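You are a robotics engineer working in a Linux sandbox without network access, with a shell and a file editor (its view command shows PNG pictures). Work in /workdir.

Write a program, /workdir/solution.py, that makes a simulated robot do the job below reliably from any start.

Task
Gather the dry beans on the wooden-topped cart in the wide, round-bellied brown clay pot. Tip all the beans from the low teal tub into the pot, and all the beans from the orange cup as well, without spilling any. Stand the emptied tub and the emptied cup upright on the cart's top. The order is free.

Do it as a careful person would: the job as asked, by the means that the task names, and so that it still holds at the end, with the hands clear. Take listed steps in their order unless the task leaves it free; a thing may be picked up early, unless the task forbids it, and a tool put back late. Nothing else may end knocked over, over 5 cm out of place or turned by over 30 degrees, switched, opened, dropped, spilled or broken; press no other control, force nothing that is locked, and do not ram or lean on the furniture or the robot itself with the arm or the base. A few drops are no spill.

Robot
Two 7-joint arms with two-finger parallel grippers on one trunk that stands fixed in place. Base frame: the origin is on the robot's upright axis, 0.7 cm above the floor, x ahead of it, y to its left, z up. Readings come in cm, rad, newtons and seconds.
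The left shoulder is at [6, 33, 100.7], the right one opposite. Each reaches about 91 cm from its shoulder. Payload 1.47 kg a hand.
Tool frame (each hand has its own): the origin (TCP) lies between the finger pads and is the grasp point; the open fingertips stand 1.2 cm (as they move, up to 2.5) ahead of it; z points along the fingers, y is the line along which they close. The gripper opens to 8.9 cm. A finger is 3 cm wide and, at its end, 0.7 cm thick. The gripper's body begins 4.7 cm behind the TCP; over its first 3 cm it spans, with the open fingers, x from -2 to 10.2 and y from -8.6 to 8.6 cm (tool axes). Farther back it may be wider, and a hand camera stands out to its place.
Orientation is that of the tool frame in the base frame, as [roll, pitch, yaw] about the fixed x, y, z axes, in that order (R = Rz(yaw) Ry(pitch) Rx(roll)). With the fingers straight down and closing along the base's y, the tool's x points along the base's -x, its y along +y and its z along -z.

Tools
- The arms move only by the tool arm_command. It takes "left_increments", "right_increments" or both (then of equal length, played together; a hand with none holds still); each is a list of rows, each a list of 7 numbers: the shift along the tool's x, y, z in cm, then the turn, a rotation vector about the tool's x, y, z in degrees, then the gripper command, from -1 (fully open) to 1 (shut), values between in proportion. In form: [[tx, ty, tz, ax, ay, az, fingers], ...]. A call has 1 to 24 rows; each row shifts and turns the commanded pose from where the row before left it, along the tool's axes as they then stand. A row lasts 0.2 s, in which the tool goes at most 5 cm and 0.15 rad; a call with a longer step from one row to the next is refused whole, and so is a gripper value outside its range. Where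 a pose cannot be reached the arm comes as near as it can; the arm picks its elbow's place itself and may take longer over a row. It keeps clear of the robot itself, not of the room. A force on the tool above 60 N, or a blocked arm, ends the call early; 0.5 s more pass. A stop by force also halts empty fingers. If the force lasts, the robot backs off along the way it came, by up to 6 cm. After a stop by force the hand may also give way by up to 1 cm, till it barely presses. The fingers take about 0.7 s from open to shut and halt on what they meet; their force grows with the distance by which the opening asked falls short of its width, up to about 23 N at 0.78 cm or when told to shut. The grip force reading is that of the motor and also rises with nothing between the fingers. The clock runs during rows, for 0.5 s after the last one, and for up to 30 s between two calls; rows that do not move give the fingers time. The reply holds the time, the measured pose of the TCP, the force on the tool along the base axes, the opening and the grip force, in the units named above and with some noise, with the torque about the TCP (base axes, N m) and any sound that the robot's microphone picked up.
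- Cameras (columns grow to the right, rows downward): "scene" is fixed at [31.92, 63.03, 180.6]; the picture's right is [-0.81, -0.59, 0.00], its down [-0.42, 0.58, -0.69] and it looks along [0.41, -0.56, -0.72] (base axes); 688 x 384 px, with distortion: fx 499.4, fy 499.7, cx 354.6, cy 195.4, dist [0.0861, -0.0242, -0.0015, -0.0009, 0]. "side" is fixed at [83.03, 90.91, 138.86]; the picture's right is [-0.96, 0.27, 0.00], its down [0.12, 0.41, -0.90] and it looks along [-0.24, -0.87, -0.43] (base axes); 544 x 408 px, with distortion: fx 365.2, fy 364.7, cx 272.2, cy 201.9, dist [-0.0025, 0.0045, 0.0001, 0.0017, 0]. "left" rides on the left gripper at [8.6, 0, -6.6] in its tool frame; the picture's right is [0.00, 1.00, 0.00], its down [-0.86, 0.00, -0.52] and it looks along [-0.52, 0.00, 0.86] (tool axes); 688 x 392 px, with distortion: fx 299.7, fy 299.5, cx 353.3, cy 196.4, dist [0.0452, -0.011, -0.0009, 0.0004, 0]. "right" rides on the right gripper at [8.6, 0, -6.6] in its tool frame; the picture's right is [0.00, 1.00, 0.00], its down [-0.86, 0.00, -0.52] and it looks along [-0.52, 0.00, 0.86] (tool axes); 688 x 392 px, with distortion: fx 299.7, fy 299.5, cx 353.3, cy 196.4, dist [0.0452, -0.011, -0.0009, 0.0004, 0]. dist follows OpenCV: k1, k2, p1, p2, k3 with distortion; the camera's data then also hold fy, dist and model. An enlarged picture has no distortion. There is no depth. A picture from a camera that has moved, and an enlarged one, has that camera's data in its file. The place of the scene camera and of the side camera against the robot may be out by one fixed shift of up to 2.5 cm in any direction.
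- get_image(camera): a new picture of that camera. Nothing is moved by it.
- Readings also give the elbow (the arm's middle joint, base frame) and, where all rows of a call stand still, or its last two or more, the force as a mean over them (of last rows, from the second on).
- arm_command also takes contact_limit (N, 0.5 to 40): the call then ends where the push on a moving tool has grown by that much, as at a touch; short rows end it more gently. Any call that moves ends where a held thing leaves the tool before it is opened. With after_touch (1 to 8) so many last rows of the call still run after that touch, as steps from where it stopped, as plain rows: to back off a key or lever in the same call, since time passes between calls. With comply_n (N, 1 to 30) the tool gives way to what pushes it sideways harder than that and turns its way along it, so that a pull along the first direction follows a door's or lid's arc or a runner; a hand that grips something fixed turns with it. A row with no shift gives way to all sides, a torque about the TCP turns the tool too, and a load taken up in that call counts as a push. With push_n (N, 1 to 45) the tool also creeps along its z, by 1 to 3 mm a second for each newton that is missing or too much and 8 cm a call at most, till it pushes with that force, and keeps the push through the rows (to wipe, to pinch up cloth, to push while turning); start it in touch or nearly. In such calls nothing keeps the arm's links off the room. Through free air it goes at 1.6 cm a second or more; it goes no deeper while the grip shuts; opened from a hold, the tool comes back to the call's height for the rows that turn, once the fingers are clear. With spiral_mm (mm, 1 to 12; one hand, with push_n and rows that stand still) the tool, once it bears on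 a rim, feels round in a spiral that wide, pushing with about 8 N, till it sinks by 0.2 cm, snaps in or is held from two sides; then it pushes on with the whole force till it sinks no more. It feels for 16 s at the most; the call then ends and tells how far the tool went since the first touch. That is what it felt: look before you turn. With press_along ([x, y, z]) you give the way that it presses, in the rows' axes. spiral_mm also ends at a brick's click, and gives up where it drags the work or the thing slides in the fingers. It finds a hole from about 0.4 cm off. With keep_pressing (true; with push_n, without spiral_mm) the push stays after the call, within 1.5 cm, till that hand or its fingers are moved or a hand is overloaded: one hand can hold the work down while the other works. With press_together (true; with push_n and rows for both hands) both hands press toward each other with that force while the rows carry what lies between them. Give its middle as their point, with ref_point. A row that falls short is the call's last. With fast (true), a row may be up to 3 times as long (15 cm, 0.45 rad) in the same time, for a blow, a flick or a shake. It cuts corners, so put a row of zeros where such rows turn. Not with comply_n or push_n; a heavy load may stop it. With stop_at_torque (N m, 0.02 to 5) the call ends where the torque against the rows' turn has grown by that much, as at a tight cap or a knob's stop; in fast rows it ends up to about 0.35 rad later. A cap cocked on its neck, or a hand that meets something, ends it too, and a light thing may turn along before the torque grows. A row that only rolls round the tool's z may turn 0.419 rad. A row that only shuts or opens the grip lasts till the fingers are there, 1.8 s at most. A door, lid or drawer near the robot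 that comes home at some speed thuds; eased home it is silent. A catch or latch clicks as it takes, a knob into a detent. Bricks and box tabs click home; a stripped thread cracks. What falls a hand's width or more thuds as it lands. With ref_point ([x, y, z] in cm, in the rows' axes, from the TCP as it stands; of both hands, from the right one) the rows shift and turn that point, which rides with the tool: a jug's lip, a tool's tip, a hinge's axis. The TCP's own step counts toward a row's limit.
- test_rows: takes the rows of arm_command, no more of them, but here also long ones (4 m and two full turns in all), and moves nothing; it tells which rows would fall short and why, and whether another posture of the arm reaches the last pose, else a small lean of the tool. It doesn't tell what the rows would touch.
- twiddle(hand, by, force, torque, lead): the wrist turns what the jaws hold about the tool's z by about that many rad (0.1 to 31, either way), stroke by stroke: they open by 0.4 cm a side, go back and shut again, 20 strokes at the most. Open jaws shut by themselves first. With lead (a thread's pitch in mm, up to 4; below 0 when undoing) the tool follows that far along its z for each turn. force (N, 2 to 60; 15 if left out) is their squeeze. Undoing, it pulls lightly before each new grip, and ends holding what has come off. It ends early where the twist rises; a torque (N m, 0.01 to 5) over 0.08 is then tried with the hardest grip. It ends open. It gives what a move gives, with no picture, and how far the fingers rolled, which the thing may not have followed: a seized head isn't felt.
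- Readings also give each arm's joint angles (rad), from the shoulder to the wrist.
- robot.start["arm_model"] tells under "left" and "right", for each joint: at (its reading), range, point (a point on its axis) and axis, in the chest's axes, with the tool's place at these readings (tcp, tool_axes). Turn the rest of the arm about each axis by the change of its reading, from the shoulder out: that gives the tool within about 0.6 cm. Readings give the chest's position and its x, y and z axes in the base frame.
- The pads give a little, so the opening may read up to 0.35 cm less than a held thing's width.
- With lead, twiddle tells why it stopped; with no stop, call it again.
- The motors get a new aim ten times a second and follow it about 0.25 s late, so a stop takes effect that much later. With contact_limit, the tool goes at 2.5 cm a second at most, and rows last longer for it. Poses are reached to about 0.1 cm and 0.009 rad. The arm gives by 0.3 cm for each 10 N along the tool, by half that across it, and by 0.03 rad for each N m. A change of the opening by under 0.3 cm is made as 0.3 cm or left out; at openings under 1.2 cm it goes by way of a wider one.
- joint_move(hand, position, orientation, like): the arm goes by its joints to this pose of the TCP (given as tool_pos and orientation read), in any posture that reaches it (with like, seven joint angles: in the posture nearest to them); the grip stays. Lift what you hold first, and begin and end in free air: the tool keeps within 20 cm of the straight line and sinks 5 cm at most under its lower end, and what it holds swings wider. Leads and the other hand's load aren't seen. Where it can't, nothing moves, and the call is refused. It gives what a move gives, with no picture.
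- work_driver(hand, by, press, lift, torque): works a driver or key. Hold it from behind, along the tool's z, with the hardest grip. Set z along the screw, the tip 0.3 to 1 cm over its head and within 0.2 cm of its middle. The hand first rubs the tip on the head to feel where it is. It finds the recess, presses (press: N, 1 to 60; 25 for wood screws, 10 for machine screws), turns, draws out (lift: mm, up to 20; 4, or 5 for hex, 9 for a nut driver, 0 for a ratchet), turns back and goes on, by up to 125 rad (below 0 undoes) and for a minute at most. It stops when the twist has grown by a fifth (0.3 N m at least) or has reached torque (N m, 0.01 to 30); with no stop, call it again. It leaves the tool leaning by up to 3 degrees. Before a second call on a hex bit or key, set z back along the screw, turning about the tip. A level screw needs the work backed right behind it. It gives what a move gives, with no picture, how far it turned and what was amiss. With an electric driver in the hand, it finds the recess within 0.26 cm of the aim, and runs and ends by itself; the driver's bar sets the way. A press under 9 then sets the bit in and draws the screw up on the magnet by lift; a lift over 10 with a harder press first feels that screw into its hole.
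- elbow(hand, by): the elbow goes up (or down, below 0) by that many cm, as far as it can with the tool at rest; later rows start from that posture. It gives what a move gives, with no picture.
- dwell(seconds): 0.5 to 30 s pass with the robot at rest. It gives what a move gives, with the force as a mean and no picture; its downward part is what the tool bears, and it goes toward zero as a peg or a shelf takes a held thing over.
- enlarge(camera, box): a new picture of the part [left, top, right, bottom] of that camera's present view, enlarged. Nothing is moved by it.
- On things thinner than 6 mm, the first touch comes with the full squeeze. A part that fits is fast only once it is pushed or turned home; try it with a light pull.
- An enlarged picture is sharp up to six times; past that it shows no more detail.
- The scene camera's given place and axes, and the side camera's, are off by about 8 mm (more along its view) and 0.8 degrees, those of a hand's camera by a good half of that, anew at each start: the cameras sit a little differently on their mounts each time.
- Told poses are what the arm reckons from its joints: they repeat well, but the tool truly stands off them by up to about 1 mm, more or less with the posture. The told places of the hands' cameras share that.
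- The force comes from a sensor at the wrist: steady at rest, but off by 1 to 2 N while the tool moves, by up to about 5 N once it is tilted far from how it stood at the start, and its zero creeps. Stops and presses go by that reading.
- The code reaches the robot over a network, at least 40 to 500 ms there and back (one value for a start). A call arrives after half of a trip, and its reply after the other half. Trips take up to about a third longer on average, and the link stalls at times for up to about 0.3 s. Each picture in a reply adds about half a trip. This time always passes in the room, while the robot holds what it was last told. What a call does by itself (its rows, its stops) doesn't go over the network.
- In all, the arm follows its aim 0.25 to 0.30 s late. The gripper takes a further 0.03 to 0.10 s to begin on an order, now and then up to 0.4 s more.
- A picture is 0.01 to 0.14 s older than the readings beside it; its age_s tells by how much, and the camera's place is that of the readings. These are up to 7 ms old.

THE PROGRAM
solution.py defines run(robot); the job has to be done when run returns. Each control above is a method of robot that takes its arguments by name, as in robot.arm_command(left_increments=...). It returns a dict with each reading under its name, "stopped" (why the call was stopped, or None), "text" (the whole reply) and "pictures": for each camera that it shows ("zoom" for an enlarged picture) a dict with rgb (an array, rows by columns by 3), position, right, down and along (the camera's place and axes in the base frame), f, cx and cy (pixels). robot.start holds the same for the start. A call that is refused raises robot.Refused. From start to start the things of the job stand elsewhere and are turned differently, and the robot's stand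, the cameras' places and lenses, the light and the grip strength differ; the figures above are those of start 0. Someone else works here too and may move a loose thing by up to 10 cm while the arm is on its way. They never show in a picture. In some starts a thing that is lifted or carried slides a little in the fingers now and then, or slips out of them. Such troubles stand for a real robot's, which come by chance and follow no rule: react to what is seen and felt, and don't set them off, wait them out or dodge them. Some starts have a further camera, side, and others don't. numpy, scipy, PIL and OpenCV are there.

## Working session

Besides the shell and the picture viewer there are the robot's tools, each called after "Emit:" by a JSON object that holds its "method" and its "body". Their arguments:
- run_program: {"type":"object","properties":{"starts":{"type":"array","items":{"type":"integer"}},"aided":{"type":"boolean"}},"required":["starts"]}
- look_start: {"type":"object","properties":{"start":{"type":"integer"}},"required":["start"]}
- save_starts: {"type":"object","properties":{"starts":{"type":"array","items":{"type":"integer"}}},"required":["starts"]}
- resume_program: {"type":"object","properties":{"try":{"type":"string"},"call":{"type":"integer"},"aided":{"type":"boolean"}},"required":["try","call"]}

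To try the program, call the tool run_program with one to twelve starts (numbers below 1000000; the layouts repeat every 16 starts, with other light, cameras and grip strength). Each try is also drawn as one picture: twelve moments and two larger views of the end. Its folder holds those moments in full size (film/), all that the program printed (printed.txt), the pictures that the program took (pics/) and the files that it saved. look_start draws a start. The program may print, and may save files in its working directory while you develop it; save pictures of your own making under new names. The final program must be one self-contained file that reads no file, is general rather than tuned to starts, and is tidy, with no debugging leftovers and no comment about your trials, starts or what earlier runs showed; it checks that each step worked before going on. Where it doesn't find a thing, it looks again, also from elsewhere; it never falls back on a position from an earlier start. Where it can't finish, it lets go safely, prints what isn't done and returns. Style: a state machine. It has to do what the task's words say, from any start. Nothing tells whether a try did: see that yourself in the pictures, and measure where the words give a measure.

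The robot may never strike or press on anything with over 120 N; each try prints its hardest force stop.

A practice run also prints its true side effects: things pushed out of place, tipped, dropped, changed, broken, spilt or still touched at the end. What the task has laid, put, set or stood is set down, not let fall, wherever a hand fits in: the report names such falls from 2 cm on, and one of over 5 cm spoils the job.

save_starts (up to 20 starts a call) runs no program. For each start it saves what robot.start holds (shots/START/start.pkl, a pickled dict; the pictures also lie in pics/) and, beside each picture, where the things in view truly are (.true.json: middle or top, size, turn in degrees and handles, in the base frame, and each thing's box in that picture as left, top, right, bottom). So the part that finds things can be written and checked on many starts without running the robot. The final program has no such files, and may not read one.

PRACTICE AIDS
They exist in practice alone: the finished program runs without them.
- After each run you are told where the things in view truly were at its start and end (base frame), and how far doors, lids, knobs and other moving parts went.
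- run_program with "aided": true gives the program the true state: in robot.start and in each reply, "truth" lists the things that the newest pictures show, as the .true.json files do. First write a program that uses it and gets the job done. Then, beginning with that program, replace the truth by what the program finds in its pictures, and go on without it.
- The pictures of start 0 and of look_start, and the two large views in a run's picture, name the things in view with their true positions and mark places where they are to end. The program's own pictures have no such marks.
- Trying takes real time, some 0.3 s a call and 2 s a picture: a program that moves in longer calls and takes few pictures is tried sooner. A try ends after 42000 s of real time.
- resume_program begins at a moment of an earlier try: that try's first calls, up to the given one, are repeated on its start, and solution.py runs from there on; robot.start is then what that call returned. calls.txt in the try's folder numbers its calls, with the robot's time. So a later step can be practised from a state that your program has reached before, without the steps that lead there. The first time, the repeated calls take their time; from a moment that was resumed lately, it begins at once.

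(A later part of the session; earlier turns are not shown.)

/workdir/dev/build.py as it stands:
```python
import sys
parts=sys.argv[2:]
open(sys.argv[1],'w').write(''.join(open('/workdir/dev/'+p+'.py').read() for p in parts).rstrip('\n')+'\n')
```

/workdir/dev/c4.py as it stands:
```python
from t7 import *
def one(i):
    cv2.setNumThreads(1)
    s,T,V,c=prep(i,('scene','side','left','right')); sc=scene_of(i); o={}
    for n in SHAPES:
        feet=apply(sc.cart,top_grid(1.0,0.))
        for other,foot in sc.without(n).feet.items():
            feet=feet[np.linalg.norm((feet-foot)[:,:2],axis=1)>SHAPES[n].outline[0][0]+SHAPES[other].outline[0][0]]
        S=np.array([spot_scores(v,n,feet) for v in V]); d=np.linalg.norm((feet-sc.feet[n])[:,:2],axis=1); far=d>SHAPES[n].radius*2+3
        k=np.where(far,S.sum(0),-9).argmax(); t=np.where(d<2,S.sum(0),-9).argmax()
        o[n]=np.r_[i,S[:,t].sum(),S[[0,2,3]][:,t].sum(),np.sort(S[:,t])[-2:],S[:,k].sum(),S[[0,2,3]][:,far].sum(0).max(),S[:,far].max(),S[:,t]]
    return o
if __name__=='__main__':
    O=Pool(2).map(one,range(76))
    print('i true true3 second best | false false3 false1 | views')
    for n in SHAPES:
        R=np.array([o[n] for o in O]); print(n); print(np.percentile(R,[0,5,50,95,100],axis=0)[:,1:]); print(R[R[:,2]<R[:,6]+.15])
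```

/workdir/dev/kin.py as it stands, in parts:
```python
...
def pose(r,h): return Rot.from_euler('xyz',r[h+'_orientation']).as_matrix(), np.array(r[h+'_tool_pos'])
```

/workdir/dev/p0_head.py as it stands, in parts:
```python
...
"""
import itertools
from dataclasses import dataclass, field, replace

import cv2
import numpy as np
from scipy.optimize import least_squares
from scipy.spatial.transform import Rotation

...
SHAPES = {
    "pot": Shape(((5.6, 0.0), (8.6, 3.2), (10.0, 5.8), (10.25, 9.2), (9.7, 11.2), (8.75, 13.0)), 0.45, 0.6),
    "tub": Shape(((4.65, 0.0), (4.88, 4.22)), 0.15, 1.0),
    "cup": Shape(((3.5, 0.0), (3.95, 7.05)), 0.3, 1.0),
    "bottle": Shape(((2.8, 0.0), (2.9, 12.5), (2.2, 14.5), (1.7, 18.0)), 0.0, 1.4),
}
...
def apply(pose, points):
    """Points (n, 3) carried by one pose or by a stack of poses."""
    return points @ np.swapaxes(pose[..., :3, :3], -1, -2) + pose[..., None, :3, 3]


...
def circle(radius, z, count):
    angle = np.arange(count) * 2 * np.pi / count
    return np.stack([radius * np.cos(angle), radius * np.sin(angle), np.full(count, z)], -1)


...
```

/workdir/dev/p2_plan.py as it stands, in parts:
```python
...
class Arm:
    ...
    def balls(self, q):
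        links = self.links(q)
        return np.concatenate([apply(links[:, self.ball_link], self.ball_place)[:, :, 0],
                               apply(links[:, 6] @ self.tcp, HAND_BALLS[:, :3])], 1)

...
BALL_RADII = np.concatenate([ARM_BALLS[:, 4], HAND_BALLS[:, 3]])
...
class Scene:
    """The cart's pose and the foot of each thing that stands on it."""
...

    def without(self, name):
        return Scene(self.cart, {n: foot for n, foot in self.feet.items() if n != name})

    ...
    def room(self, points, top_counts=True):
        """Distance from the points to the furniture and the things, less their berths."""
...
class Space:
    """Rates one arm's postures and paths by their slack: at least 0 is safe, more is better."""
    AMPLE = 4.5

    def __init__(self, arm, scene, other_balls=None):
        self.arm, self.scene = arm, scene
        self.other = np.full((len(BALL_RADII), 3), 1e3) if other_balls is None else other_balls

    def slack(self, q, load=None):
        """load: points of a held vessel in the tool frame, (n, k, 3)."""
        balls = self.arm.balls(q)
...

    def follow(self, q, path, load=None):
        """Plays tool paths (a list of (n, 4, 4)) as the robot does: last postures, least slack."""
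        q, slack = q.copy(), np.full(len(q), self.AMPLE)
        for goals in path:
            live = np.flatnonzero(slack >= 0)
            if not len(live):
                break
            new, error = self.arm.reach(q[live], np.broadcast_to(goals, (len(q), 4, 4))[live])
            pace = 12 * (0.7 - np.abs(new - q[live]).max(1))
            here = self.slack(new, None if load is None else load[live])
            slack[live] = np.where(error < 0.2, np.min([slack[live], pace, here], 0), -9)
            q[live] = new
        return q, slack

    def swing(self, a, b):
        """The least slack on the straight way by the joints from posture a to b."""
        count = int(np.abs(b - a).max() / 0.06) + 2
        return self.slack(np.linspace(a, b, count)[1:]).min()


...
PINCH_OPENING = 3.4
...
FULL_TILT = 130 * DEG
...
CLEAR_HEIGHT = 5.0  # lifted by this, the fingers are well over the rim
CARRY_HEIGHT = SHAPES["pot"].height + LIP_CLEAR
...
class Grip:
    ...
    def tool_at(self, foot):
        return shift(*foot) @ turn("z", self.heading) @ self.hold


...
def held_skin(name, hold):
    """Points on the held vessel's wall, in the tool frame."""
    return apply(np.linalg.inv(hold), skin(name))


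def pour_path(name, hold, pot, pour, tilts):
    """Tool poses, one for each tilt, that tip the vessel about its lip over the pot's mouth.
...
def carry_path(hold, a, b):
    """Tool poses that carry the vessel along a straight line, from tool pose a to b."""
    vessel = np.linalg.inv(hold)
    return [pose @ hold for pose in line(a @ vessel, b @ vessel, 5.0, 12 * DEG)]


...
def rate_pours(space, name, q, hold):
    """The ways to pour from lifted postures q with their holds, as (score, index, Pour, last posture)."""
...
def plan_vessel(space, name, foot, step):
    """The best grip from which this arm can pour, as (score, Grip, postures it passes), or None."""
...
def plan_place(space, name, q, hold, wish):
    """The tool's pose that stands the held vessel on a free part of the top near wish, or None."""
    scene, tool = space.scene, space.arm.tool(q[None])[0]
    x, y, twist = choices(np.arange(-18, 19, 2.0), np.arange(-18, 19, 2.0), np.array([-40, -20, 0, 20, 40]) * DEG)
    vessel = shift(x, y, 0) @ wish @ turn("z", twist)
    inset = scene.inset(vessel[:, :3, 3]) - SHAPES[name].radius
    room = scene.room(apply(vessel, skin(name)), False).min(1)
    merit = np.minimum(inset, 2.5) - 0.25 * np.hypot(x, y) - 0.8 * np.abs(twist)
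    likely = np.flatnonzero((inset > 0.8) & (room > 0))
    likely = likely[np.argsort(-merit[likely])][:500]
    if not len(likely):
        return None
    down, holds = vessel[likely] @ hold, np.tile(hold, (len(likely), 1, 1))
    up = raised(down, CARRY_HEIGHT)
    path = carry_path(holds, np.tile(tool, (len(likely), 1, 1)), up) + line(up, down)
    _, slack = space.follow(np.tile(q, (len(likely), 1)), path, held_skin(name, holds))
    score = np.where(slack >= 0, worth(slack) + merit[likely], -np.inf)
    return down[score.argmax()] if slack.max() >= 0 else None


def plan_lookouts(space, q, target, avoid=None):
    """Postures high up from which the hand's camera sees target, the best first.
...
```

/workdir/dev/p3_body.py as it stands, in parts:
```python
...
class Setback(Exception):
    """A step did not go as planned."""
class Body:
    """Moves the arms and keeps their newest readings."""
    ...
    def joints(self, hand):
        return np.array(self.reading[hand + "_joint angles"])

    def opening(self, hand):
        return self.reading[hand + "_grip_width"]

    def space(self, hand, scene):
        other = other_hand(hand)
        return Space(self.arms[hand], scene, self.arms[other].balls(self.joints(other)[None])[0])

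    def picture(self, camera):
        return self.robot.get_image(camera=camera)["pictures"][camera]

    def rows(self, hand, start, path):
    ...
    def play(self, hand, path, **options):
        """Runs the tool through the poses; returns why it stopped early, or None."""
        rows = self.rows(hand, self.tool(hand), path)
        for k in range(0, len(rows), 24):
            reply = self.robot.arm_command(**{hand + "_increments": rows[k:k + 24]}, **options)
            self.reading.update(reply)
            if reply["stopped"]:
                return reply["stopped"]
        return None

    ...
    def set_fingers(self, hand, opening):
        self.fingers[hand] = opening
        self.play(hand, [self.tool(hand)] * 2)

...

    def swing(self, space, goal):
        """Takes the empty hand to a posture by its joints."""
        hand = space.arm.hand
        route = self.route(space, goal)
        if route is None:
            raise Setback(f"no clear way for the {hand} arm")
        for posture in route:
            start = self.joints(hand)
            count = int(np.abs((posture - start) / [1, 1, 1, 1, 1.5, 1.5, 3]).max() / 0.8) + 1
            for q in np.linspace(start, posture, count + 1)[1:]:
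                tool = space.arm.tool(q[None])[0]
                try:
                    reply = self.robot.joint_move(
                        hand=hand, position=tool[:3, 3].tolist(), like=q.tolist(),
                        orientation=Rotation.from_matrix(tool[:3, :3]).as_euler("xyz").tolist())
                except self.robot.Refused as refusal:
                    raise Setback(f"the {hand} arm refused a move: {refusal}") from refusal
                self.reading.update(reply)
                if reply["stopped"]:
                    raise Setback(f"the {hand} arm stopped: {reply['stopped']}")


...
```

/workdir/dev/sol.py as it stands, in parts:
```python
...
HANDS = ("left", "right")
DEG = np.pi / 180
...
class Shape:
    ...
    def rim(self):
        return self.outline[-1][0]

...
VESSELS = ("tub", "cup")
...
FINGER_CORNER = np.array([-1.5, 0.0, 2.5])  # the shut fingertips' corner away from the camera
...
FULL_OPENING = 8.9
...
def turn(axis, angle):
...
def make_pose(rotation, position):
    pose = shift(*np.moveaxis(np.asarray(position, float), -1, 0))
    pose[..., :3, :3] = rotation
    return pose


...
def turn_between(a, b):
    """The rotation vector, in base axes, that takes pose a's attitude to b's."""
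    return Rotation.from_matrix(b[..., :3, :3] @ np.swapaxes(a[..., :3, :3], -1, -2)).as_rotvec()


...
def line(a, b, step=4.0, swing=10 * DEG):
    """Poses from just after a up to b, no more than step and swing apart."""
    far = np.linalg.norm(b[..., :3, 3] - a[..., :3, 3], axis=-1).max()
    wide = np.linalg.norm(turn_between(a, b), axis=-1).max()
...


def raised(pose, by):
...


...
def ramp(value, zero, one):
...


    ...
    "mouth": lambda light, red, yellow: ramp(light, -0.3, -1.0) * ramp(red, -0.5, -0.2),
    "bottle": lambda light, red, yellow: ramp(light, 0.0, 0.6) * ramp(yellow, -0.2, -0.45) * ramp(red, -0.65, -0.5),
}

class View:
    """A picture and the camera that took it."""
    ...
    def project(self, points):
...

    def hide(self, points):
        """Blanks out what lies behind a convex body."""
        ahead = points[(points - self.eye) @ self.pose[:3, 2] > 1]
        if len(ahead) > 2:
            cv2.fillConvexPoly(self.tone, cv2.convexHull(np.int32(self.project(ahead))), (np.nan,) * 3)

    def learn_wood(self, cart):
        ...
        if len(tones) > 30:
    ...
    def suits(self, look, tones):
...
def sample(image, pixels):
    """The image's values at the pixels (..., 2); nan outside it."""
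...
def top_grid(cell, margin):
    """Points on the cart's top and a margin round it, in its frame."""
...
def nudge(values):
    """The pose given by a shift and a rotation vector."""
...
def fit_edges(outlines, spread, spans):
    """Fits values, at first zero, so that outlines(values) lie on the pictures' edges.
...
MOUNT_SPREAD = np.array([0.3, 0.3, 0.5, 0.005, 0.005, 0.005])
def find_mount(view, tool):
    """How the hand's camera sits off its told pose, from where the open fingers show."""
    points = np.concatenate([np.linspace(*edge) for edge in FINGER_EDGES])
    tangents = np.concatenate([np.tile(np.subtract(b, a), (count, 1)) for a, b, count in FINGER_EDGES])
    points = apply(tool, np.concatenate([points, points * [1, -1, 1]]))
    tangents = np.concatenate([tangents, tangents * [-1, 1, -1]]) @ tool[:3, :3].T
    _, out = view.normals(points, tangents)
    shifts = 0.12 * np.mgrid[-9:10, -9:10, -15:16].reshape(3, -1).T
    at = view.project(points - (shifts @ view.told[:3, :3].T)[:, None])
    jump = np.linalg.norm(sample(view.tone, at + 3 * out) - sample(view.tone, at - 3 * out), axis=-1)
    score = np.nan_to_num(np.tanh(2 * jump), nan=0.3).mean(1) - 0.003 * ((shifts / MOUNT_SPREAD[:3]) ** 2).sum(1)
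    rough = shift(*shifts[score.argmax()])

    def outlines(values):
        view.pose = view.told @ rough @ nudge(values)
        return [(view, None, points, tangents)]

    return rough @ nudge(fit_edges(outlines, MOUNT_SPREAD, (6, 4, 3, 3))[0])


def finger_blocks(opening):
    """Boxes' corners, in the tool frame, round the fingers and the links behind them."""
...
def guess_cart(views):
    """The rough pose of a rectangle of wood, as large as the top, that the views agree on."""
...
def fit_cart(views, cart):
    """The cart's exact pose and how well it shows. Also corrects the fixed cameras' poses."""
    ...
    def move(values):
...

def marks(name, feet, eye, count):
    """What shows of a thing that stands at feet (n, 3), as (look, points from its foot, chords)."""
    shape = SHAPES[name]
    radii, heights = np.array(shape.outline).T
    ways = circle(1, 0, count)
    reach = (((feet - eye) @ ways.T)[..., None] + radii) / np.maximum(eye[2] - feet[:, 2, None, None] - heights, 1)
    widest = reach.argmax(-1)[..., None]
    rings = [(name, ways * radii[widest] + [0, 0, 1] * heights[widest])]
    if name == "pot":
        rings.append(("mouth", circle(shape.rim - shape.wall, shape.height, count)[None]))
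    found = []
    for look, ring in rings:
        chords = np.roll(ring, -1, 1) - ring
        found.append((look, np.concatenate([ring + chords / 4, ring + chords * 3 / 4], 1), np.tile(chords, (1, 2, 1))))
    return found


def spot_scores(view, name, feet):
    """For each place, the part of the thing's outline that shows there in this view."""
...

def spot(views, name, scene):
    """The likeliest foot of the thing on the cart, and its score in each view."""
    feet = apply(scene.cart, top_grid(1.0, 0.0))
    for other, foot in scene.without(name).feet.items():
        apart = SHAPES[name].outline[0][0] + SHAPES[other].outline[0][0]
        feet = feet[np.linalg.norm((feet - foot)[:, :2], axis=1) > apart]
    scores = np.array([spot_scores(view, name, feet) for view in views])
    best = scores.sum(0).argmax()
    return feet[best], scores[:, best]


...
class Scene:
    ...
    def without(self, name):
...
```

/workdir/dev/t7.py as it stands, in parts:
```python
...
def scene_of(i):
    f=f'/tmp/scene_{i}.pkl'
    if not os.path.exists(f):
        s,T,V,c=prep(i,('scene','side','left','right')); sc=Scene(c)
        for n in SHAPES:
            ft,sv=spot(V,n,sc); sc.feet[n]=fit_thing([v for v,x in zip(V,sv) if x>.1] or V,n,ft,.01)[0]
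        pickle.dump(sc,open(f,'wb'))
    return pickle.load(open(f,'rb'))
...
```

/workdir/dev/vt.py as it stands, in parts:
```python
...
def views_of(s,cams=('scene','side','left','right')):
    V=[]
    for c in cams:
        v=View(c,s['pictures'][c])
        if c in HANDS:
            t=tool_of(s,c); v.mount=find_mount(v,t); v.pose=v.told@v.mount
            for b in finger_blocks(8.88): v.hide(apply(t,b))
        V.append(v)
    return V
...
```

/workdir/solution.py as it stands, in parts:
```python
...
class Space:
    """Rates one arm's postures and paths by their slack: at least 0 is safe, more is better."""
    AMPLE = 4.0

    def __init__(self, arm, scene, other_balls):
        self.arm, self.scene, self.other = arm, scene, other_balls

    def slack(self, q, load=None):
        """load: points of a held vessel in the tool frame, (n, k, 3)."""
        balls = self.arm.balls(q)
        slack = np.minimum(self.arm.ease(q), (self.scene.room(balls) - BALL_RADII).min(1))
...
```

View /workdir/pics/a.png

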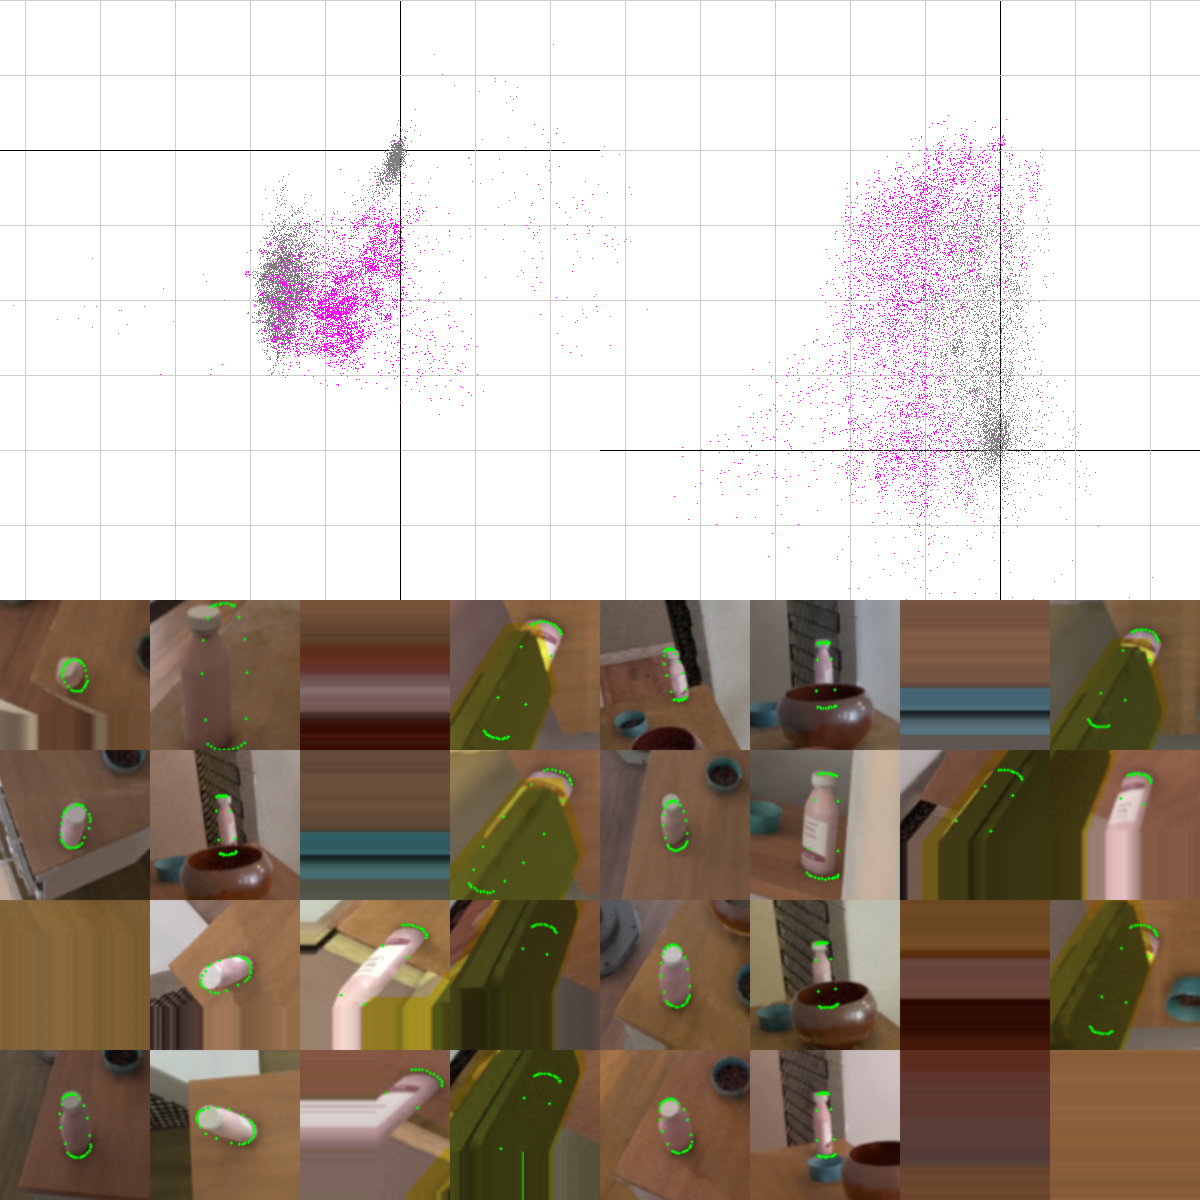

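```bash
cd /workdir/dev; python3 - <<'E'
s=open('p1_vision.py').read()
s=s.replace('''    "bottle": lambda light, red, yellow: ramp(light, 0.0, 0.6) * ramp(yellow, -0.2, -0.45) * ramp(red, -0.65, -0.5),
''','''    "bottle": lambda light, red, yellow: (ramp(light, -0.5, -0.15) * ramp(yellow, -0.12, -0.3) * ramp(red, -0.6, -0.45)
                                          * ramp(red - yellow, -0.15, 0.25)),
''')
s=s.replace('''    def hide(self, points):
        """Blanks out what lies behind a convex body."""
        ahead = points[(points - self.eye) @ self.pose[:3, 2] > 1]
        if len(ahead) > 2:
            cv2.fillConvexPoly(self.tone, cv2.convexHull(np.int32(self.project(ahead))), (np.nan,) * 3)
''','''    def without(self, *bodies):
        """The view with these convex bodies, each given by points, blanked out."""
        view = copy.copy(self)
        view.tone = self.tone.copy()
        for points in bodies:
            ahead = points[(points - self.eye) @ self.pose[:3, 2] > 1]
            if len(ahead) > 2:
                cv2.fillConvexPoly(view.tone, cv2.convexHull(np.int32(self.project(ahead).round())), (np.nan,) * 3)
        return view
''')
s=s.replace('''    scores = np.array([spot_scores(view, name, feet) for view in views])
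''','''        if other == "pot":
            views = [view.without(foot + hull(other, 0.5)) for view in views]
    scores = np.array([spot_scores(view, name, feet) for view in views])
''')
s=s.replace('''def marks(name''','''def hull(name, margin):
    """Points round a thing, in its own frame."""
    shape = SHAPES[name]
    return np.concatenate([circle(r + margin, z + margin * (2 * z / shape.height - 1), 20) for r, z in shape.outline])


def marks(name''')
s+='''

def beans_in(view, name, foot):
    """How many square cm of the upright vessel's floor beans cover, and the part of the floor in sight."""
    shape, cell = SHAPES[name], 0.1
    ticks = np.arange(-5, 5, cell)
    points = np.stack(np.meshgrid(ticks, ticks, [0.6]), -1)[:, :, 0]
    floor = np.linalg.norm(points[..., :2], axis=-1) < shape.outline[0][0] - shape.wall - 0.1
    eye = view.eye - foot
    through = points + (eye - points) * (shape.height - 0.6) / (eye[2] - 0.6)
    tones = sample(view.tone, view.project(points + foot))
    seen = floor & (np.linalg.norm(through[..., :2], axis=-1) < shape.rim - shape.wall - 0.3) & ~np.isnan(tones[..., 0])
    beans = np.uint8(seen & (view.suits("beans in " + name, tones) > 0.5))
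    return cv2.morphologyEx(beans, cv2.MORPH_OPEN, np.ones((4, 4))).sum() * cell ** 2, seen.sum() / floor.sum()
'''
s=s.replace('''    "bottle": lambda''','''    "beans in tub": lambda light, red, yellow: ramp(red, -0.6, -0.3),
    "beans in cup": lambda light, red, yellow: ramp(light, -0.8, -1.3),
    "bottle": lambda''',1)
open('p1_vision.py','w').write(s)
s=open('p0_head.py').read()
s=s.replace("import itertools\nfrom dataclasses import dataclass, field, replace\n","import copy\nimport itertools\nfrom dataclasses import dataclass, field\nfrom enum import Enum, auto\n").replace("from scipy.optimize import least_squares\n","")
open('p0_head.py','w').write(s)
s=open('vt.py').read()
s=s.replace("            for b in finger_blocks(8.88): v.hide(apply(t,b))","            v=v.without(*[apply(t,b) for b in finger_blocks(8.88)])")
open('vt.py','w').write(s)
s=open('c4.py').read()
s=s.replace("spot_scores(v,n,feet) for","spot_scores(v if n=='pot' else v.without(sc.feet['pot']+hull('pot',.5)),n,feet) for").replace("for n in SHAPES:\n        R","for n in ('tub','cup','bottle'):\n        R")
open('c4.py','w').write(s)
E
python3 build.py sol.py p0_head p1_vision p2_plan; rm /tmp/scene_*.pkl; OMP_NUM_THREADS=1 python3 c4.py 2>&1 | grep -v Warn
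```

```text
i true true3 second best | false false3 false1 | views
tub
[[ 1.34  0.84  0.32  0.48 -0.11 -0.06  0.    0.19  0.19  0.    0.41]
 [ 1.5   0.94  0.42  0.68 -0.09 -0.06  0.    0.3   0.24  0.    0.43]
 [ 2.16  1.55  0.67  0.86 -0.06 -0.03  0.    0.54  0.57  0.11  0.78]
 [ 2.89  2.33  0.88  0.9  -0.03  0.    0.1   0.83  0.9   0.83  0.9 ]
 [ 3.18  2.38  0.9   0.9   0.03  0.    0.17  0.87  0.9   0.88  0.9 ]]
[]
cup
[[ 0.93  0.59  0.29  0.52 -0.05 -0.02  0.    0.47  0.19  0.    0.  ]
 [ 1.31  0.84  0.47  0.62 -0.03 -0.02  0.01  0.51  0.28  0.    0.  ]
 [ 2.38  1.77  0.66  0.74 -0.    0.    0.12  0.69  0.64  0.61  0.5 ]
 [ 2.81  2.12  0.77  0.84  0.09  0.06  0.26  0.81  0.81  0.75  0.69]
 [ 2.9   2.18  0.79  0.85  0.14  0.14  0.38  0.85  0.84  0.76  0.83]]
[]
bottle
[[0.8  0.38 0.06 0.4  0.03 0.06 0.18 0.   0.06 0.   0.  ]
 [0.89 0.47 0.23 0.45 0.09 0.08 0.22 0.22 0.19 0.   0.  ]
 [1.48 0.98 0.45 0.66 0.23 0.21 0.34 0.62 0.45 0.16 0.27]
 [1.99 1.45 0.65 0.77 0.48 0.39 0.51 0.77 0.75 0.48 0.5 ]
 [2.35 1.82 0.67 0.81 0.61 0.57 0.54 0.81 0.78 0.64 0.53]]
[]
```

```bash
cd /workdir/dev; python3 - <<'E'
s=open('p1_vision.py').read()
a=s.index("def spot(views"); b=s.index("def beans_in(")
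s=s[:a]+'''def locate(views, name, scene):
    """The foot of the thing, wherever it stands on the cart, or None if it does not show."""
    feet = apply(scene.cart, top_grid(1.0, 0.0))
    for other, foot in scene.without(name).feet.items():
        apart = SHAPES[name].outline[0][0] + SHAPES[other].outline[0][0]
        feet = feet[np.linalg.norm((feet - foot)[:, :2], axis=1) > apart]
        if other == "pot":
            views = [view.without(foot + hull(other, 0.5)) for view in views]
    scores = np.array([spot_scores(view, name, feet) for view in views])
    needed = np.full(len(feet), SURE[name])
    if name in scene.feet:
        needed[np.linalg.norm(feet - scene.feet[name], axis=1) < 2.5] = 0.25
    excess = scores.sum(0) - needed
    best = excess.argmax()
    if excess[best] < 0:
        return None
    return fit_thing([view for view, score in zip(views, scores[:, best]) if score > 0.05], name, feet[best], 0.01)[0]


def fit_thing(views, name, foot, rise):
    """The thing's exact foot, near the given one and within about rise of its height, and how much of it shows."""
    shapes = [(k, look, points[0], chords[0])
              for k, view in enumerate(views) for look, points, chords in marks(name, foot[None], view.eye, 32)]
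    distances = np.array([np.linalg.norm(view.eye - foot) for view in views])
    errors = np.where([view.camera in HANDS for view in views], 0.005 * distances, 1.0)
    scale = (np.array([view.focal[0] for view in views]) / distances).max()

    def outlines(values):
        seen_at = foot + values[:3] + values[3:].reshape(-1, 3)
        return [(views[k], look, points + seen_at[k], chords) for k, look, points, chords in shapes]

    values, matched = fit_edges(outlines, np.r_[2, 2, rise, np.repeat(errors, 3)],
                                np.maximum(np.array([1.5, 0.8, 0.4, 0.2]) * scale, 3).round())
    return foot + values[:3], np.nan_to_num(np.concatenate(matched)).mean()


'''+s[b:]
s=s.replace('''def hull(name''','''SURE = {"pot": 0.45, "tub": 0.4, "cup": 0.45, "bottle": 0.7}  # the score that shows a thing at a new place


def hull(name''')
s=s.replace("things\n\nSURE","things\n\nSURE")
s=s.replace('''"""How the hand's camera sits off its told pose, from where the open fingers show."""''','''"""How the hand's camera sits off its told pose, from where the open fingers show, and how well they do."""''')
s=s.replace('''    return rough @ nudge(fit_edges(outlines, MOUNT_SPREAD, (6, 4, 3, 3))[0])
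''','''    values, matched = fit_edges(outlines, MOUNT_SPREAD, (6, 4, 3, 3))
    return rough @ nudge(values), np.nanmean(matched)
''')
open('p1_vision.py','w').write(s)

s=open('p3_body.py').read()
s=s.replace('''    def space(self, hand, scene):
        other = other_hand(hand)
        return Space(self.arms[hand], scene, self.arms[other].balls(self.joints(other)[None])[0])

    def picture(self, camera):
        return self.robot.get_image(camera=camera)["pictures"][camera]
''','''    def balls(self, hand):
        return self.arms[hand].balls(self.joints(hand)[None])[0]

    def space(self, hand, scene):
        return Space(self.arms[hand], scene, self.balls(other_hand(hand)))

    def command(self, control, **arguments):
        """Calls one of the robot's controls; returns why it stopped early, or None."""
        try:
            self.reading.update(getattr(self.robot, control)(**arguments))
        except self.robot.Refused as refusal:
            raise Setback(f"{control} was refused: {refusal}") from refusal
        return self.reading["stopped"]
''')
s=s.replace('''            reply = self.robot.arm_command(**{hand + "_increments": rows[k:k + 24]}, **options)
            self.reading.update(reply)
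            if reply["stopped"]:
                return reply["stopped"]
''','''            stopped = self.command("arm_command", **{hand + "_increments": rows[k:k + 24]}, **options)
            if stopped:
                return stopped
''')
a=s.index("    def swing(self, space, goal):")
s=s[:a]+'''    def swing(self, space, goals):
        """Takes the empty hand by its joints to the first of the postures that it has a clear way to."""
        hand = space.arm.hand
        route = next(filter(None, (self.route(space, goal) for goal in goals)), None)
        if route is None:
            raise Setback(f"the {hand} arm has no clear way")
        for posture in route:
            start = self.joints(hand)
            count = int(np.ceil(np.abs((posture - start) / [1, 1, 1, 1, 1.5, 1.5, 3]).max() / 0.8 - 0.01))
            for q in np.linspace(start, posture, count + 1)[1:]:
                tool = space.arm.tool(q[None])[0]
                stopped = self.command("joint_move", hand=hand, position=tool[:3, 3].tolist(), like=q.tolist(),
                                       orientation=Rotation.from_matrix(tool[:3, :3]).as_euler("xyz").tolist())
                if stopped:
                    raise Setback(f"the {hand} arm stopped: {stopped}")


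def other_hand(hand):
    return HANDS[1 - HANDS.index(hand)]


class Eyes:
    """Takes pictures, with each camera's pose corrected and the robot's own parts blanked out."""
    BALL = np.concatenate([circle(np.cos(up), np.sin(up), 8) for up in (-1.2, -0.4, 0.4, 1.2)])

    def __init__(self, body):
        self.body = body
        self.cameras = sorted({*body.robot.start["pictures"], *HANDS})
        self.offsets = dict.fromkeys(self.cameras, np.eye(4))

    def picture(self, camera):
        return self.body.robot.get_image(camera=camera)["pictures"][camera]

    def view(self, camera, picture):
        view = View(camera, picture)
        view.pose = view.told @ self.offsets[camera]
        parts = []
        for hand in HANDS:
            if hand == camera:
                parts += [apply(self.body.tool(hand), block) for block in finger_blocks(self.body.opening(hand))]
            else:
                parts += list(self.body.balls(hand)[:, None] + BALL_RADII[:, None, None] * self.BALL)
        return view.without(*parts)

    def take(self, camera, cart):
        view = self.view(camera, self.picture(camera))
        view.learn_wood(cart)
        return view

    def survey(self):
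        """Calibrates the cameras on the open fingers and the cart; gives the cart's pose and the views."""
        pictures = {camera: self.picture(camera) for camera in self.cameras}
        self.offsets = dict.fromkeys(self.cameras, np.eye(4))
        for hand in HANDS:
            self.offsets[hand], shown = find_mount(View(hand, pictures[hand]), self.body.tool(hand))
            if shown < 0.5:
                raise Setback(f"the {hand} fingers do not show well")
        views = [self.view(camera, picture) for camera, picture in pictures.items()]
        cart = guess_cart(views)
        for view in views:
            view.learn_wood(cart)
        cart, shown = fit_cart(views, cart)
        if shown < 0.4:
            raise Setback("the cart does not show well")
        self.offsets = {view.camera: np.linalg.inv(view.told) @ view.pose for view in views}
        return cart, views
'''
open('p3_body.py','w').write(s)
E
cat > p4_job.py <<'E'


# ---------------------------------------------------------------- the job

class State(Enum):
    SURVEY = auto()
    SEARCH = auto()
    CHOOSE = auto()
    APPROACH = auto()
    PINCH = auto()
    LIFT = auto()
    CARRY = auto()
    TIP = auto()
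    RETURN = auto()
    SET_DOWN = auto()
    RELEASE = auto()
    RECOVER = auto()
    FINISH = auto()
    GIVE_UP = auto()
    DONE = auto()


class Job:
    """The state machine: each state is the method of its name and returns the next state."""
    MOST_STEPS = 150
    MOST_SETBACKS = 14
    MOST_APPROACHES = 8
    NO_BEANS = 0.15  # square cm

    def __init__(self, robot):
        self.body = Body(robot)
        self.eyes = Eyes(self.body)
        self.scene = None
        self.seen = set()  # the things that the newest look showed
        self.todo = list(VESSELS)
        self.approaches = dict.fromkeys(VESSELS, 0)
        self.tips = dict.fromkeys(VESSELS, 0)
        self.setbacks = 0
        self.name = self.grip = None  # the vessel being worked on and the way to take it
        self.passes = self.planned = None  # the postures of that plan and the feet it was made for
        self.hold = None  # the tool's pose in the vessel's frame while it is held
        self.emptied = False
        self.home = self.place = None  # poses of the vessel: where it should go back, where it will
        self.pour = self.tipping = None
        self.way_out = None  # the tool's pose over the vessel while the hand is down at it

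    def run(self):
        state = State.SURVEY
        for step in itertools.count():
            if state is State.DONE:
                return
            if step == self.MOST_STEPS:
                state = State.GIVE_UP
            try:
                state = getattr(self, state.name.lower())()
            except Setback as setback:
                print(f"{state.name}: {setback}")
                self.setbacks += 1
                state = State.RECOVER if self.setbacks <= self.MOST_SETBACKS else State.GIVE_UP

    # ---- what the states share

    @property
    def hand(self):
        return self.grip.hand

    @property
    def tool(self):
        return self.body.tool(self.hand)

    @property
    def vessel(self):
        return self.tool @ np.linalg.inv(self.hold)

    @property
    def space(self):
        return self.body.space(self.hand, self.scene.without(self.name))

    def is_clear(self, path, hold):
        """Whether the working arm can follow the path with the vessel in that hold."""
        _, slack = self.space.follow(self.body.joints(self.hand)[None], path, held_skin(self.name, hold[None]), 0.4)
        return slack[0] >= 0

    def find_things(self, views):
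        self.seen = set()
        for name in SHAPES:
            foot = None if self.hold is not None and name == self.name else locate(views, name, self.scene)
            if foot is not None:
                self.scene.feet[name] = foot
                self.seen.add(name)

    def look(self):
        """Finds the things anew with all cameras, and checks the hold on a vessel in the hand."""
        views = {camera: self.eyes.take(camera, self.scene.cart) for camera in self.eyes.cameras}
        load = []
        if self.hold is not None:
            self.check_hold(views[self.hand])
            load = [apply(self.vessel, hull(self.name, 0.5))]
        self.find_things([view.without(*load) for view in views.values()])
        return views

    def measure(self, view):
        """Places the standing vessel, and with it the top's height, exactly from a close view."""
        foot, shown = fit_thing([view], self.name, self.scene.feet[self.name], 1.0)
        if shown < 0.25 or abs(foot[2] - self.scene.top) > 2.5:
            raise Setback(f"the {self.name} does not stand where it was seen")
        self.scene.feet[self.name] = foot
        self.scene.set_top(foot[2])

    def check_hold(self, view):
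        """Makes sure that the upright vessel is in the fingers, and notes how it has slid there."""
        if not self.is_pinching():
            raise Setback(f"the {self.name} is not in the fingers")
        vessel = self.vessel
        foot, shown = fit_thing([view], self.name, vessel[:3, 3], 1.0)
        if shown > 0.25 and np.linalg.norm(foot - vessel[:3, 3]) < 2.0:
            self.hold = np.linalg.inv(make_pose(vessel[:3, :3], foot)) @ self.tool

    def is_pinching(self):
        return 0.12 < self.body.opening(self.hand) < 2.2

    def firmness(self):
        """How deep the fingers reach under the rim, as a part of what was planned."""
        now, planned = (SHAPES[self.name].height - apply(hold, FINGER_CORNER[None])[0, 2]
                        for hold in (self.hold, self.grip.hold))
        return now / planned

    def has_beans(self, view, foot):
        return beans_in(view, self.name, foot)[0] > self.NO_BEANS

    def park(self, hand, target, avoid=None):
        """Takes an empty hand high up and out of the way, its camera on target."""
        self.body.set_fingers(hand, PINCH_OPENING)
        space = self.body.space(hand, self.scene)
        self.body.swing(space, plan_lookouts(space, self.body.joints(hand), target, avoid)[:6])

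    def stand_down(self, vessel):
        """Lowers the held vessel to that pose until the top bears it."""
        down = vessel @ self.hold
        self.way_out = raised(down, CARRY_HEIGHT)
        self.body.move(self.hand, [self.way_out, raised(down, 2.5)], contact_limit=5)
        stopped = self.body.play(self.hand, line(raised(down, 2.5), raised(down, -2.0), 0.3), contact_limit=3)
        if not stopped or not self.is_pinching() or self.tool[2, 3] - down[2, 3] > 1.8:
            raise Setback(f"the {self.name} did not come to stand on the top")
        self.scene.feet[self.name] = vessel[:3, 3]
        self.hold = None

    def level(self):
        """Brings a held vessel upright and to the height at which it is carried."""
        if self.tipping is not None:
            apart = [np.linalg.norm(turn_between(self.tool, pose)) for pose in self.tipping]
            self.body.move(self.hand, self.tipping[np.argmin(apart)::-1])
            self.tipping = None
        self.leave()

    def leave(self):
        """Takes the hand straight up and on to where it came down from."""
        if self.way_out is not None:
            way_out, self.way_out = self.way_out, None
            rise = np.clip(way_out[2, 3] - self.tool[2, 3], 0, CLEAR_HEIGHT)
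            self.body.move(self.hand, line(self.tool, raised(self.tool, rise), 0.7))
            self.body.move(self.hand, line(self.tool, way_out, 2.5))

    def let_go(self):
        self.hold = self.tipping = None
        if self.grip is not None:
            self.body.set_fingers(self.hand, PINCH_OPENING)
            self.leave()

    # ---- the states

    def survey(self):
        """Finds the cart and the things on it."""
        cart, views = self.eyes.survey()
        self.scene = Scene(cart)
        self.find_things(views)
        return State.CHOOSE if self.seen == set(SHAPES) else State.SEARCH

    def search(self):
        """Looks from elsewhere for what did not show."""
        found = set()
        for along in (0, 30, -30):
            for hand in HANDS:
                self.park(hand, apply(self.scene.cart, np.array([[along, 0, 0]]))[0])
            self.look()
            found |= self.seen
            if found == set(SHAPES):
                break
        self.seen = found
        return State.CHOOSE if "pot" in found and found & set(self.todo) else State.FINISH

    def choose(self):
        """Picks the vessel, the hand and the grip with the most room."""
        names = [name for name in self.todo if self.approaches[name] < self.MOST_APPROACHES]
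        if not names:
            return State.FINISH
        if "pot" not in self.seen or not self.seen & set(names):
            return State.SEARCH
        for step in (8 * DEG, 3 * DEG):
            plans = [(plan, name) for name in names if name in self.seen for arm in self.body.arms.values()
                     for plan in [plan_vessel(Space(arm, self.scene.without(name)), name, self.scene.feet[name], step)]
                     if plan]
            if plans:
                (_, self.grip, self.passes), self.name = max(plans, key=lambda pair: pair[0][0])
                self.planned = dict(self.scene.feet)
                return State.APPROACH
        raise Setback("no clear way to take and tip the " + " or the ".join(names))

    def approach(self):
        """Brings the hand over the vessel and sees whether the plan still holds."""
        self.approaches[self.name] += 1
        self.park(other_hand(self.hand), self.scene.feet["pot"], self.body.arms[self.hand].balls(self.passes))
        self.body.set_fingers(self.hand, PINCH_OPENING)
        self.body.swing(self.body.space(self.hand, self.scene), [self.grip.hover])
        views = self.look()
        if self.name not in self.seen or any(
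                np.linalg.norm(self.scene.feet[name] - self.planned[name]) > 3 for name in (self.name, "pot")):
            return State.CHOOSE
        self.measure(views[self.hand])
        self.find_things(list(views.values()))
        down = self.grip.tool_at(self.scene.feet[self.name])
        clear = raised(down, CLEAR_HEIGHT)
        return State.PINCH if self.is_clear(line(self.tool, clear) + line(clear, down), self.grip.hold) else State.CHOOSE

    def pinch(self):
        """Goes down over the vessel's wall and shuts the fingers on it."""
        foot = self.scene.feet[self.name]
        self.way_out = self.tool
        self.body.move(self.hand, [raised(self.grip.tool_at(foot), CLEAR_HEIGHT)], contact_limit=5)
        self.measure(self.eyes.take(self.hand, self.scene.cart))
        if np.linalg.norm(self.scene.feet[self.name] - foot) > 1.5:
            raise Setback(f"the {self.name} has moved")
        down = self.grip.tool_at(self.scene.feet[self.name])
        self.body.play(self.hand, [raised(down, CLEAR_HEIGHT - 0.5), down], contact_limit=4)
        if np.linalg.norm(self.tool[:3, 3] - down[:3, 3]) > 0.7:
            raise Setback(f"the fingers met something over the {self.name}")
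        self.body.set_fingers(self.hand, 0.0)
        self.home = down @ np.linalg.inv(self.grip.hold)
        self.hold = np.linalg.inv(self.home) @ self.tool
        self.check_hold(self.eyes.take(self.hand, self.scene.cart))
        if self.firmness() < 0.7:
            self.hold = None
            raise Setback(f"the pinch on the {self.name} is too shallow")
        return State.LIFT

    def lift(self):
        """Raises the vessel above the pot's rim."""
        del self.scene.feet[self.name]
        self.emptied, self.pour, self.place = False, None, None
        self.leave()
        return State.CARRY

    def carry(self):
        """Takes the vessel to the pot, until a new look shows it right over the mouth."""
        self.look()
        if self.firmness() < 0.55:
            raise Setback(f"the {self.name} has slid too far in the fingers")
        if "pot" not in self.seen:
            raise Setback("the pot does not show")
        pot = self.scene.feet["pot"]
        if self.pour is not None:
            path, _ = pour_path(self.name, self.hold, pot, self.pour, np.linspace(0, FULL_TILT, 14))
            if np.linalg.norm(path[0][:3, 3] - self.tool[:3, 3]) < 2.5 and self.is_clear(path, self.hold):
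                return State.TIP
        pours = rate_pours(self.space, self.name, self.body.joints(self.hand)[None], self.hold[None])
        if not pours:
            raise Setback("this grip cannot pour into the pot")
        self.pour = max(pours, key=lambda rated: rated[0])[2]
        path, _ = pour_path(self.name, self.hold, pot, self.pour, [0.0])
        self.body.move(self.hand, carry_path(self.hold, self.tool, path[0]))
        return State.CARRY

    def tip(self):
        """Tips the beans out, further and with a rocking if some stayed before, and looks into the vessel."""
        again = self.tips[self.name] > 0
        self.tips[self.name] += 1
        for extra in (25, 15, 5, 0) if again else (0,):
            tilts = np.arange(0, FULL_TILT + (extra + 1) * DEG, 5 * DEG)
            self.tipping, _ = pour_path(self.name, self.hold, self.scene.feet["pot"], self.pour, tilts)
            if self.is_clear(self.tipping, self.hold):
                break
        self.body.move(self.hand, self.tipping)
        if again:
            self.body.move(self.hand, [self.tipping[-4], self.tipping[-1]] * 3)
        self.body.command("dwell", seconds=1.0)
        self.level()
        view = self.eyes.take(self.hand, self.scene.cart)
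        self.check_hold(view)
        self.emptied = not self.has_beans(view, self.vessel[:3, 3])
        return State.RETURN if self.emptied or again else State.CARRY

    def go_back(self):
        """Takes the vessel over a free place, until a new look shows that it is still free."""
        self.look()
        if self.place is not None:
            down = self.place @ self.hold
            up = raised(down, CARRY_HEIGHT)
            if np.linalg.norm(up[:3, 3] - self.tool[:3, 3]) < 2.5 and self.is_clear([up] + line(up, down), self.hold):
                return State.SET_DOWN
        self.place = plan_place(self.space, self.name, self.body.joints(self.hand), self.hold, self.home)
        if self.place is None:
            raise Setback(f"no free place for the {self.name}")
        self.body.move(self.hand, carry_path(self.hold, self.tool, raised(self.place @ self.hold, CARRY_HEIGHT)))
        return State.RETURN

    def set_down(self):
        self.stand_down(self.place)
        return State.RELEASE

    def release(self):
        """Lets go and checks from above that the vessel stands and is empty."""
        self.let_go()
        self.body.set_fingers(self.hand, FULL_OPENING)
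        view = self.look()[self.hand]
        self.measure(view)
        if not self.has_beans(view, self.scene.feet[self.name]):
            self.todo.remove(self.name)
        return State.CHOOSE

    def recover(self):
        """Gets back to a state from which the job can go on."""
        if self.scene is None:
            for hand in HANDS:
                self.body.move(hand, [self.body.tool(hand) @ turn("z", (-1) ** self.setbacks * self.setbacks * 0.3)])
            return State.SURVEY if self.setbacks < 5 else State.GIVE_UP
        if self.hold is not None and self.is_pinching():
            self.level()
            return State.RETURN
        self.let_go()
        self.look()
        return State.CHOOSE

    def finish(self):
        """Takes both hands clear and checks that everything stands."""
        for hand in HANDS:
            self.park(hand, self.scene.cart[:3, 3])
        self.look()
        self.report()
        return State.DONE

    def give_up(self):
        """Stands a held vessel back where it came from and lets go."""
        try:
            if self.hold is not None and self.is_pinching():
                self.level()
                self.body.move(self.hand, carry_path(self.hold, self.tool, raised(self.home @ self.hold, CARRY_HEIGHT)))
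                self.stand_down(self.home)
            self.let_go()
        except Setback as setback:
            print(f"Could not let go: {setback}")
        self.report()
        return State.DONE

    def report(self):
        undone = [f"the {name} is not emptied" for name in self.todo]
        undone += [f"the {name} was not seen standing on the cart" for name in VESSELS if name not in self.seen]
        print("Not done: " + "; ".join(undone) if undone else "Done: the beans are in the pot, tub and cup stand empty.")


def run(robot):
    Job(robot).run()
E
python3 - <<'E'
s=open('/workdir/dev/p4_job.py').read()
s=s.replace("State.RETURN","State.GO_BACK").replace("    RETURN = auto()","    GO_BACK = auto()")
open('/workdir/dev/p4_job.py','w').write(s)
s=open('/workdir/dev/p2_plan.py').read()
s=s.replace('''    def without(self, name):
''','''    def set_top(self, height):
        self.cart = raised(self.cart, height - self.top)
        self.feet = {name: np.r_[foot[:2], height] for name, foot in self.feet.items()}

    def without(self, name):
''')
s=s.replace('''    def follow(self, q, path, load=None):
        """Plays tool paths (a list of (n, 4, 4)) as the robot does: last postures, least slack."""''','''    def follow(self, q, path, load=None, grace=0.0):
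        """Plays tool paths (a list of (n, 4, 4)) as the robot does: last postures, least slack plus grace."""''')
s=s.replace("here = self.slack(new, None if load is None else load[live])","here = self.slack(new, None if load is None else load[live]) + grace")
s=s.replace('''"""The tool's pose that stands the held vessel on a free part of the top near wish, or None."""''','''"""A pose near wish for the held vessel to stand in, on a free part of the top, or None."""''')
s=s.replace("    return down[score.argmax()] if slack.max() >= 0 else None","    return vessel[likely[score.argmax()]] if slack.max() >= 0 else None")
s=s.replace("AMPLE = 4.5","AMPLE = 4.0")
open('/workdir/dev/p2_plan.py','w').write(s)
s=open('/workdir/dev/vt.py').read()
s=s.replace("v.mount=find_mount(v,t);","v.mount,v.shown=find_mount(v,t);")
open('/workdir/dev/vt.py','w').write(s)
s=open('/workdir/dev/t7.py').read()
s=s.replace("ft,sv=spot(V,n,sc); sc.feet[n]=fit_thing([v for v,x in zip(V,sv) if x>.1] or V,n,ft,.01)[0]","ft=locate(V,n,sc)\n            if ft is not None: sc.feet[n]=ft")
open('/workdir/dev/t7.py','w').write(s)
E
cat > x_log.py <<'E'


import pickle, time, traceback
_N={'pot':'clay pot','tub':'small tub','cup':'bean cup','bottle':'baby lotion bottle'}
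class _Spy:
    def __init__(s,robot): s.r=robot; s.start=robot.start; s.Refused=robot.Refused; s.truth={t['name']:t for t in robot.start.get('truth',[])}; s.log=[]; s.lines=[]; s.job=None; s.state=''
    def __getattr__(s,k):
        def f(**a):
            r=getattr(s.r,k)(**a)
            for t in r.get('truth',[]): s.truth[t['name']]=t
            if k=='get_image':
                j=s.job; p=dict(r['pictures'][a['camera']])
                s.log.append(dict(state=s.state,camera=a['camera'],picture=p,truth=r.get('truth'),reading={k:v for k,v in j.body.reading.items() if k not in('pictures','text','arm_model','truth')},offset=j.eyes.offsets[a['camera']],scene=j.scene and (j.scene.cart.copy(),dict(j.scene.feet)),name=j.name,hold=j.hold,hand=j.grip and j.grip.hand))
            elif r.get('stopped'): s.say('  stop',r['stopped'][:90])
            return r
        return f
    def say(s,*a): s.lines.append(' '.join(map(str,a)))
    def foot(s,n):
        t=s.truth.get(_N[n]); return np.r_[t['centre'][:2],t['centre'][2]-SHAPES[n].height/2] if t else np.zeros(3)*np.nan
def run(robot):
    np.set_printoptions(precision=2,suppress=True,linewidth=200)
    spy=_Spy(robot); job=spy.job=Job(spy); G=globals(); aided=bool(spy.truth)
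    def wrap_state(n):
        f=getattr(job,n)
        def g():
            spy.state=n; t0=time.time(); spy.say(n.upper(),job.name,round(job.body.reading['time']))
            try: r=f()
            except Setback as e: spy.say('  SETBACK',str(e)[:150]); raise
            if n=='choose' and r is State.APPROACH: spy.say('  plan',job.name,job.hand,'pitch',np.degrees(np.arcsin(-job.grip.hold[2,2])).round(),'score',round(job.grip.score,1),f'{time.time()-t0:.0f}s')
            if n=='carry': spy.say('  pour',np.degrees([job.pour.heading,job.pour.lip]).round(),job.pour.veer)
            if n=='set_down': spy.say('  stood',np.round(job.tool[2,3]-job.way_out[2,3]+CARRY_HEIGHT,2),'from home',(job.place-job.home)[:2,3])
            return r
        setattr(job,n,g)
    for st in State:
        if st is not State.DONE: wrap_state(st.name.lower())
    ft,fi,bi,ch,fc,fm=job.find_things,G['fit_thing'],G['beans_in'],job.check_hold,G['fit_cart'],G['find_mount']
    def find_things(v):
        ft(v); spy.say('  look',*[f"{n}{job.scene.feet[n]-spy.foot(n) if aided and _N[n] in spy.truth else job.scene.feet[n].round(1)}" for n in SHAPES if n in job.seen],'MISSING' if len(job.seen)+(job.hold is not None)<4 else '')
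    def fit(v,n,f,rise):
        r=fi(v,n,f,rise)
        if rise>.5: spy.say('  fit',n,'d',r[0]-f,'err',r[0]-spy.foot(n),'shown',round(r[1],2))
        return r
    def beans(v,n,f): r=bi(v,n,f); spy.say('  beans',np.round(r,2)); return r
    def hold(v): ch(v); spy.say('  hold w',job.body.opening(job.hand),'firm',round(job.firmness(),2))
    def cart(*a): r=fc(*a); spy.say('  cart',r[0][:3,3],round(r[1],2)); return r
    def mount(*a): r=fm(*a); spy.say('  mount',r[0][:3,3],round(r[1],2)); return r
    job.find_things=find_things; job.check_hold=hold; G.update(fit_thing=fit,beans_in=beans,fit_cart=cart,find_mount=mount)
    try: job.run()
    except Exception: spy.say(traceback.format_exc()); print(traceback.format_exc()[-700:])
    finally:
        G.update(fit_thing=fi,beans_in=bi,fit_cart=fc,find_mount=fm)
        open('log.txt','w').write('\n'.join(spy.lines)+'\n')
        for e in spy.log: e['picture']['rgb']=cv2.imencode('.png',np.asarray(e['picture']['rgb']))[1]
        pickle.dump(spy.log,open('log.pkl','wb'))
E
cat > mk.sh <<'E'
cd /workdir/dev; python3 build.py sol.py p0_head p1_vision p2_plan p3_body p4_job; python3 build.py ../solution.py p0_head p1_vision p2_plan p3_body p4_job $@; python3 -c "import sol"
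E
sh mk.sh x_log
```

```text
(no output)
```

Emit:
{"method": "run_program", "body": {"starts": [7], "aided": true}}

```text
start 7: the program ran to its end; ended at 634 s after 444 calls; force stops 0; side effects: none; picture: runs/010_start7/film.png
truly, at the start (base frame, cm): bean cup middle [68.2, 19.1, 89.2], turned 10.0 degrees; clay pot middle [79.9, -13.9, 92.2], turned -97.0 degrees; white cart top top [83.0, -3.2, 85.7], turned -91.0 degrees; small tub middle [88.9, -32.5, 87.8], turned -179.0 degrees; clip magnet middle [18.5, -55.7, 141.0], turned 179.0 degrees; round magnet middle [11.5, -55.7, 137.5], turned 179.0 degrees
truly, at the end (base frame, cm): bean cup middle [70.9, 18.7, 89.2], turned -38.0 degrees; clay pot middle [79.9, -13.9, 92.2], turned -97.0 degrees; white cart top top [83.0, -3.2, 85.7], turned -91.0 degrees; small tub middle [90.8, -32.6, 87.8], turned 178.0 degrees
truly, parts that move: white cart drawer slides from 0 (shut) to 265 (open) mm: 0 at the start, 0 to 0 on the way, 0 at the end; white cart side top drawer slides from 0 (shut) to 265 (open) mm: 0 at the start, 0 to 0 on the way, 0 at the end; white cart side third drawer slides from 0 (shut) to 265 (open) mm: 25 at the start, 25 to 25 on the way, 25 at the end
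PINCH: the pinch on the cup is too shallow
Not done: the cup is not emptied
```

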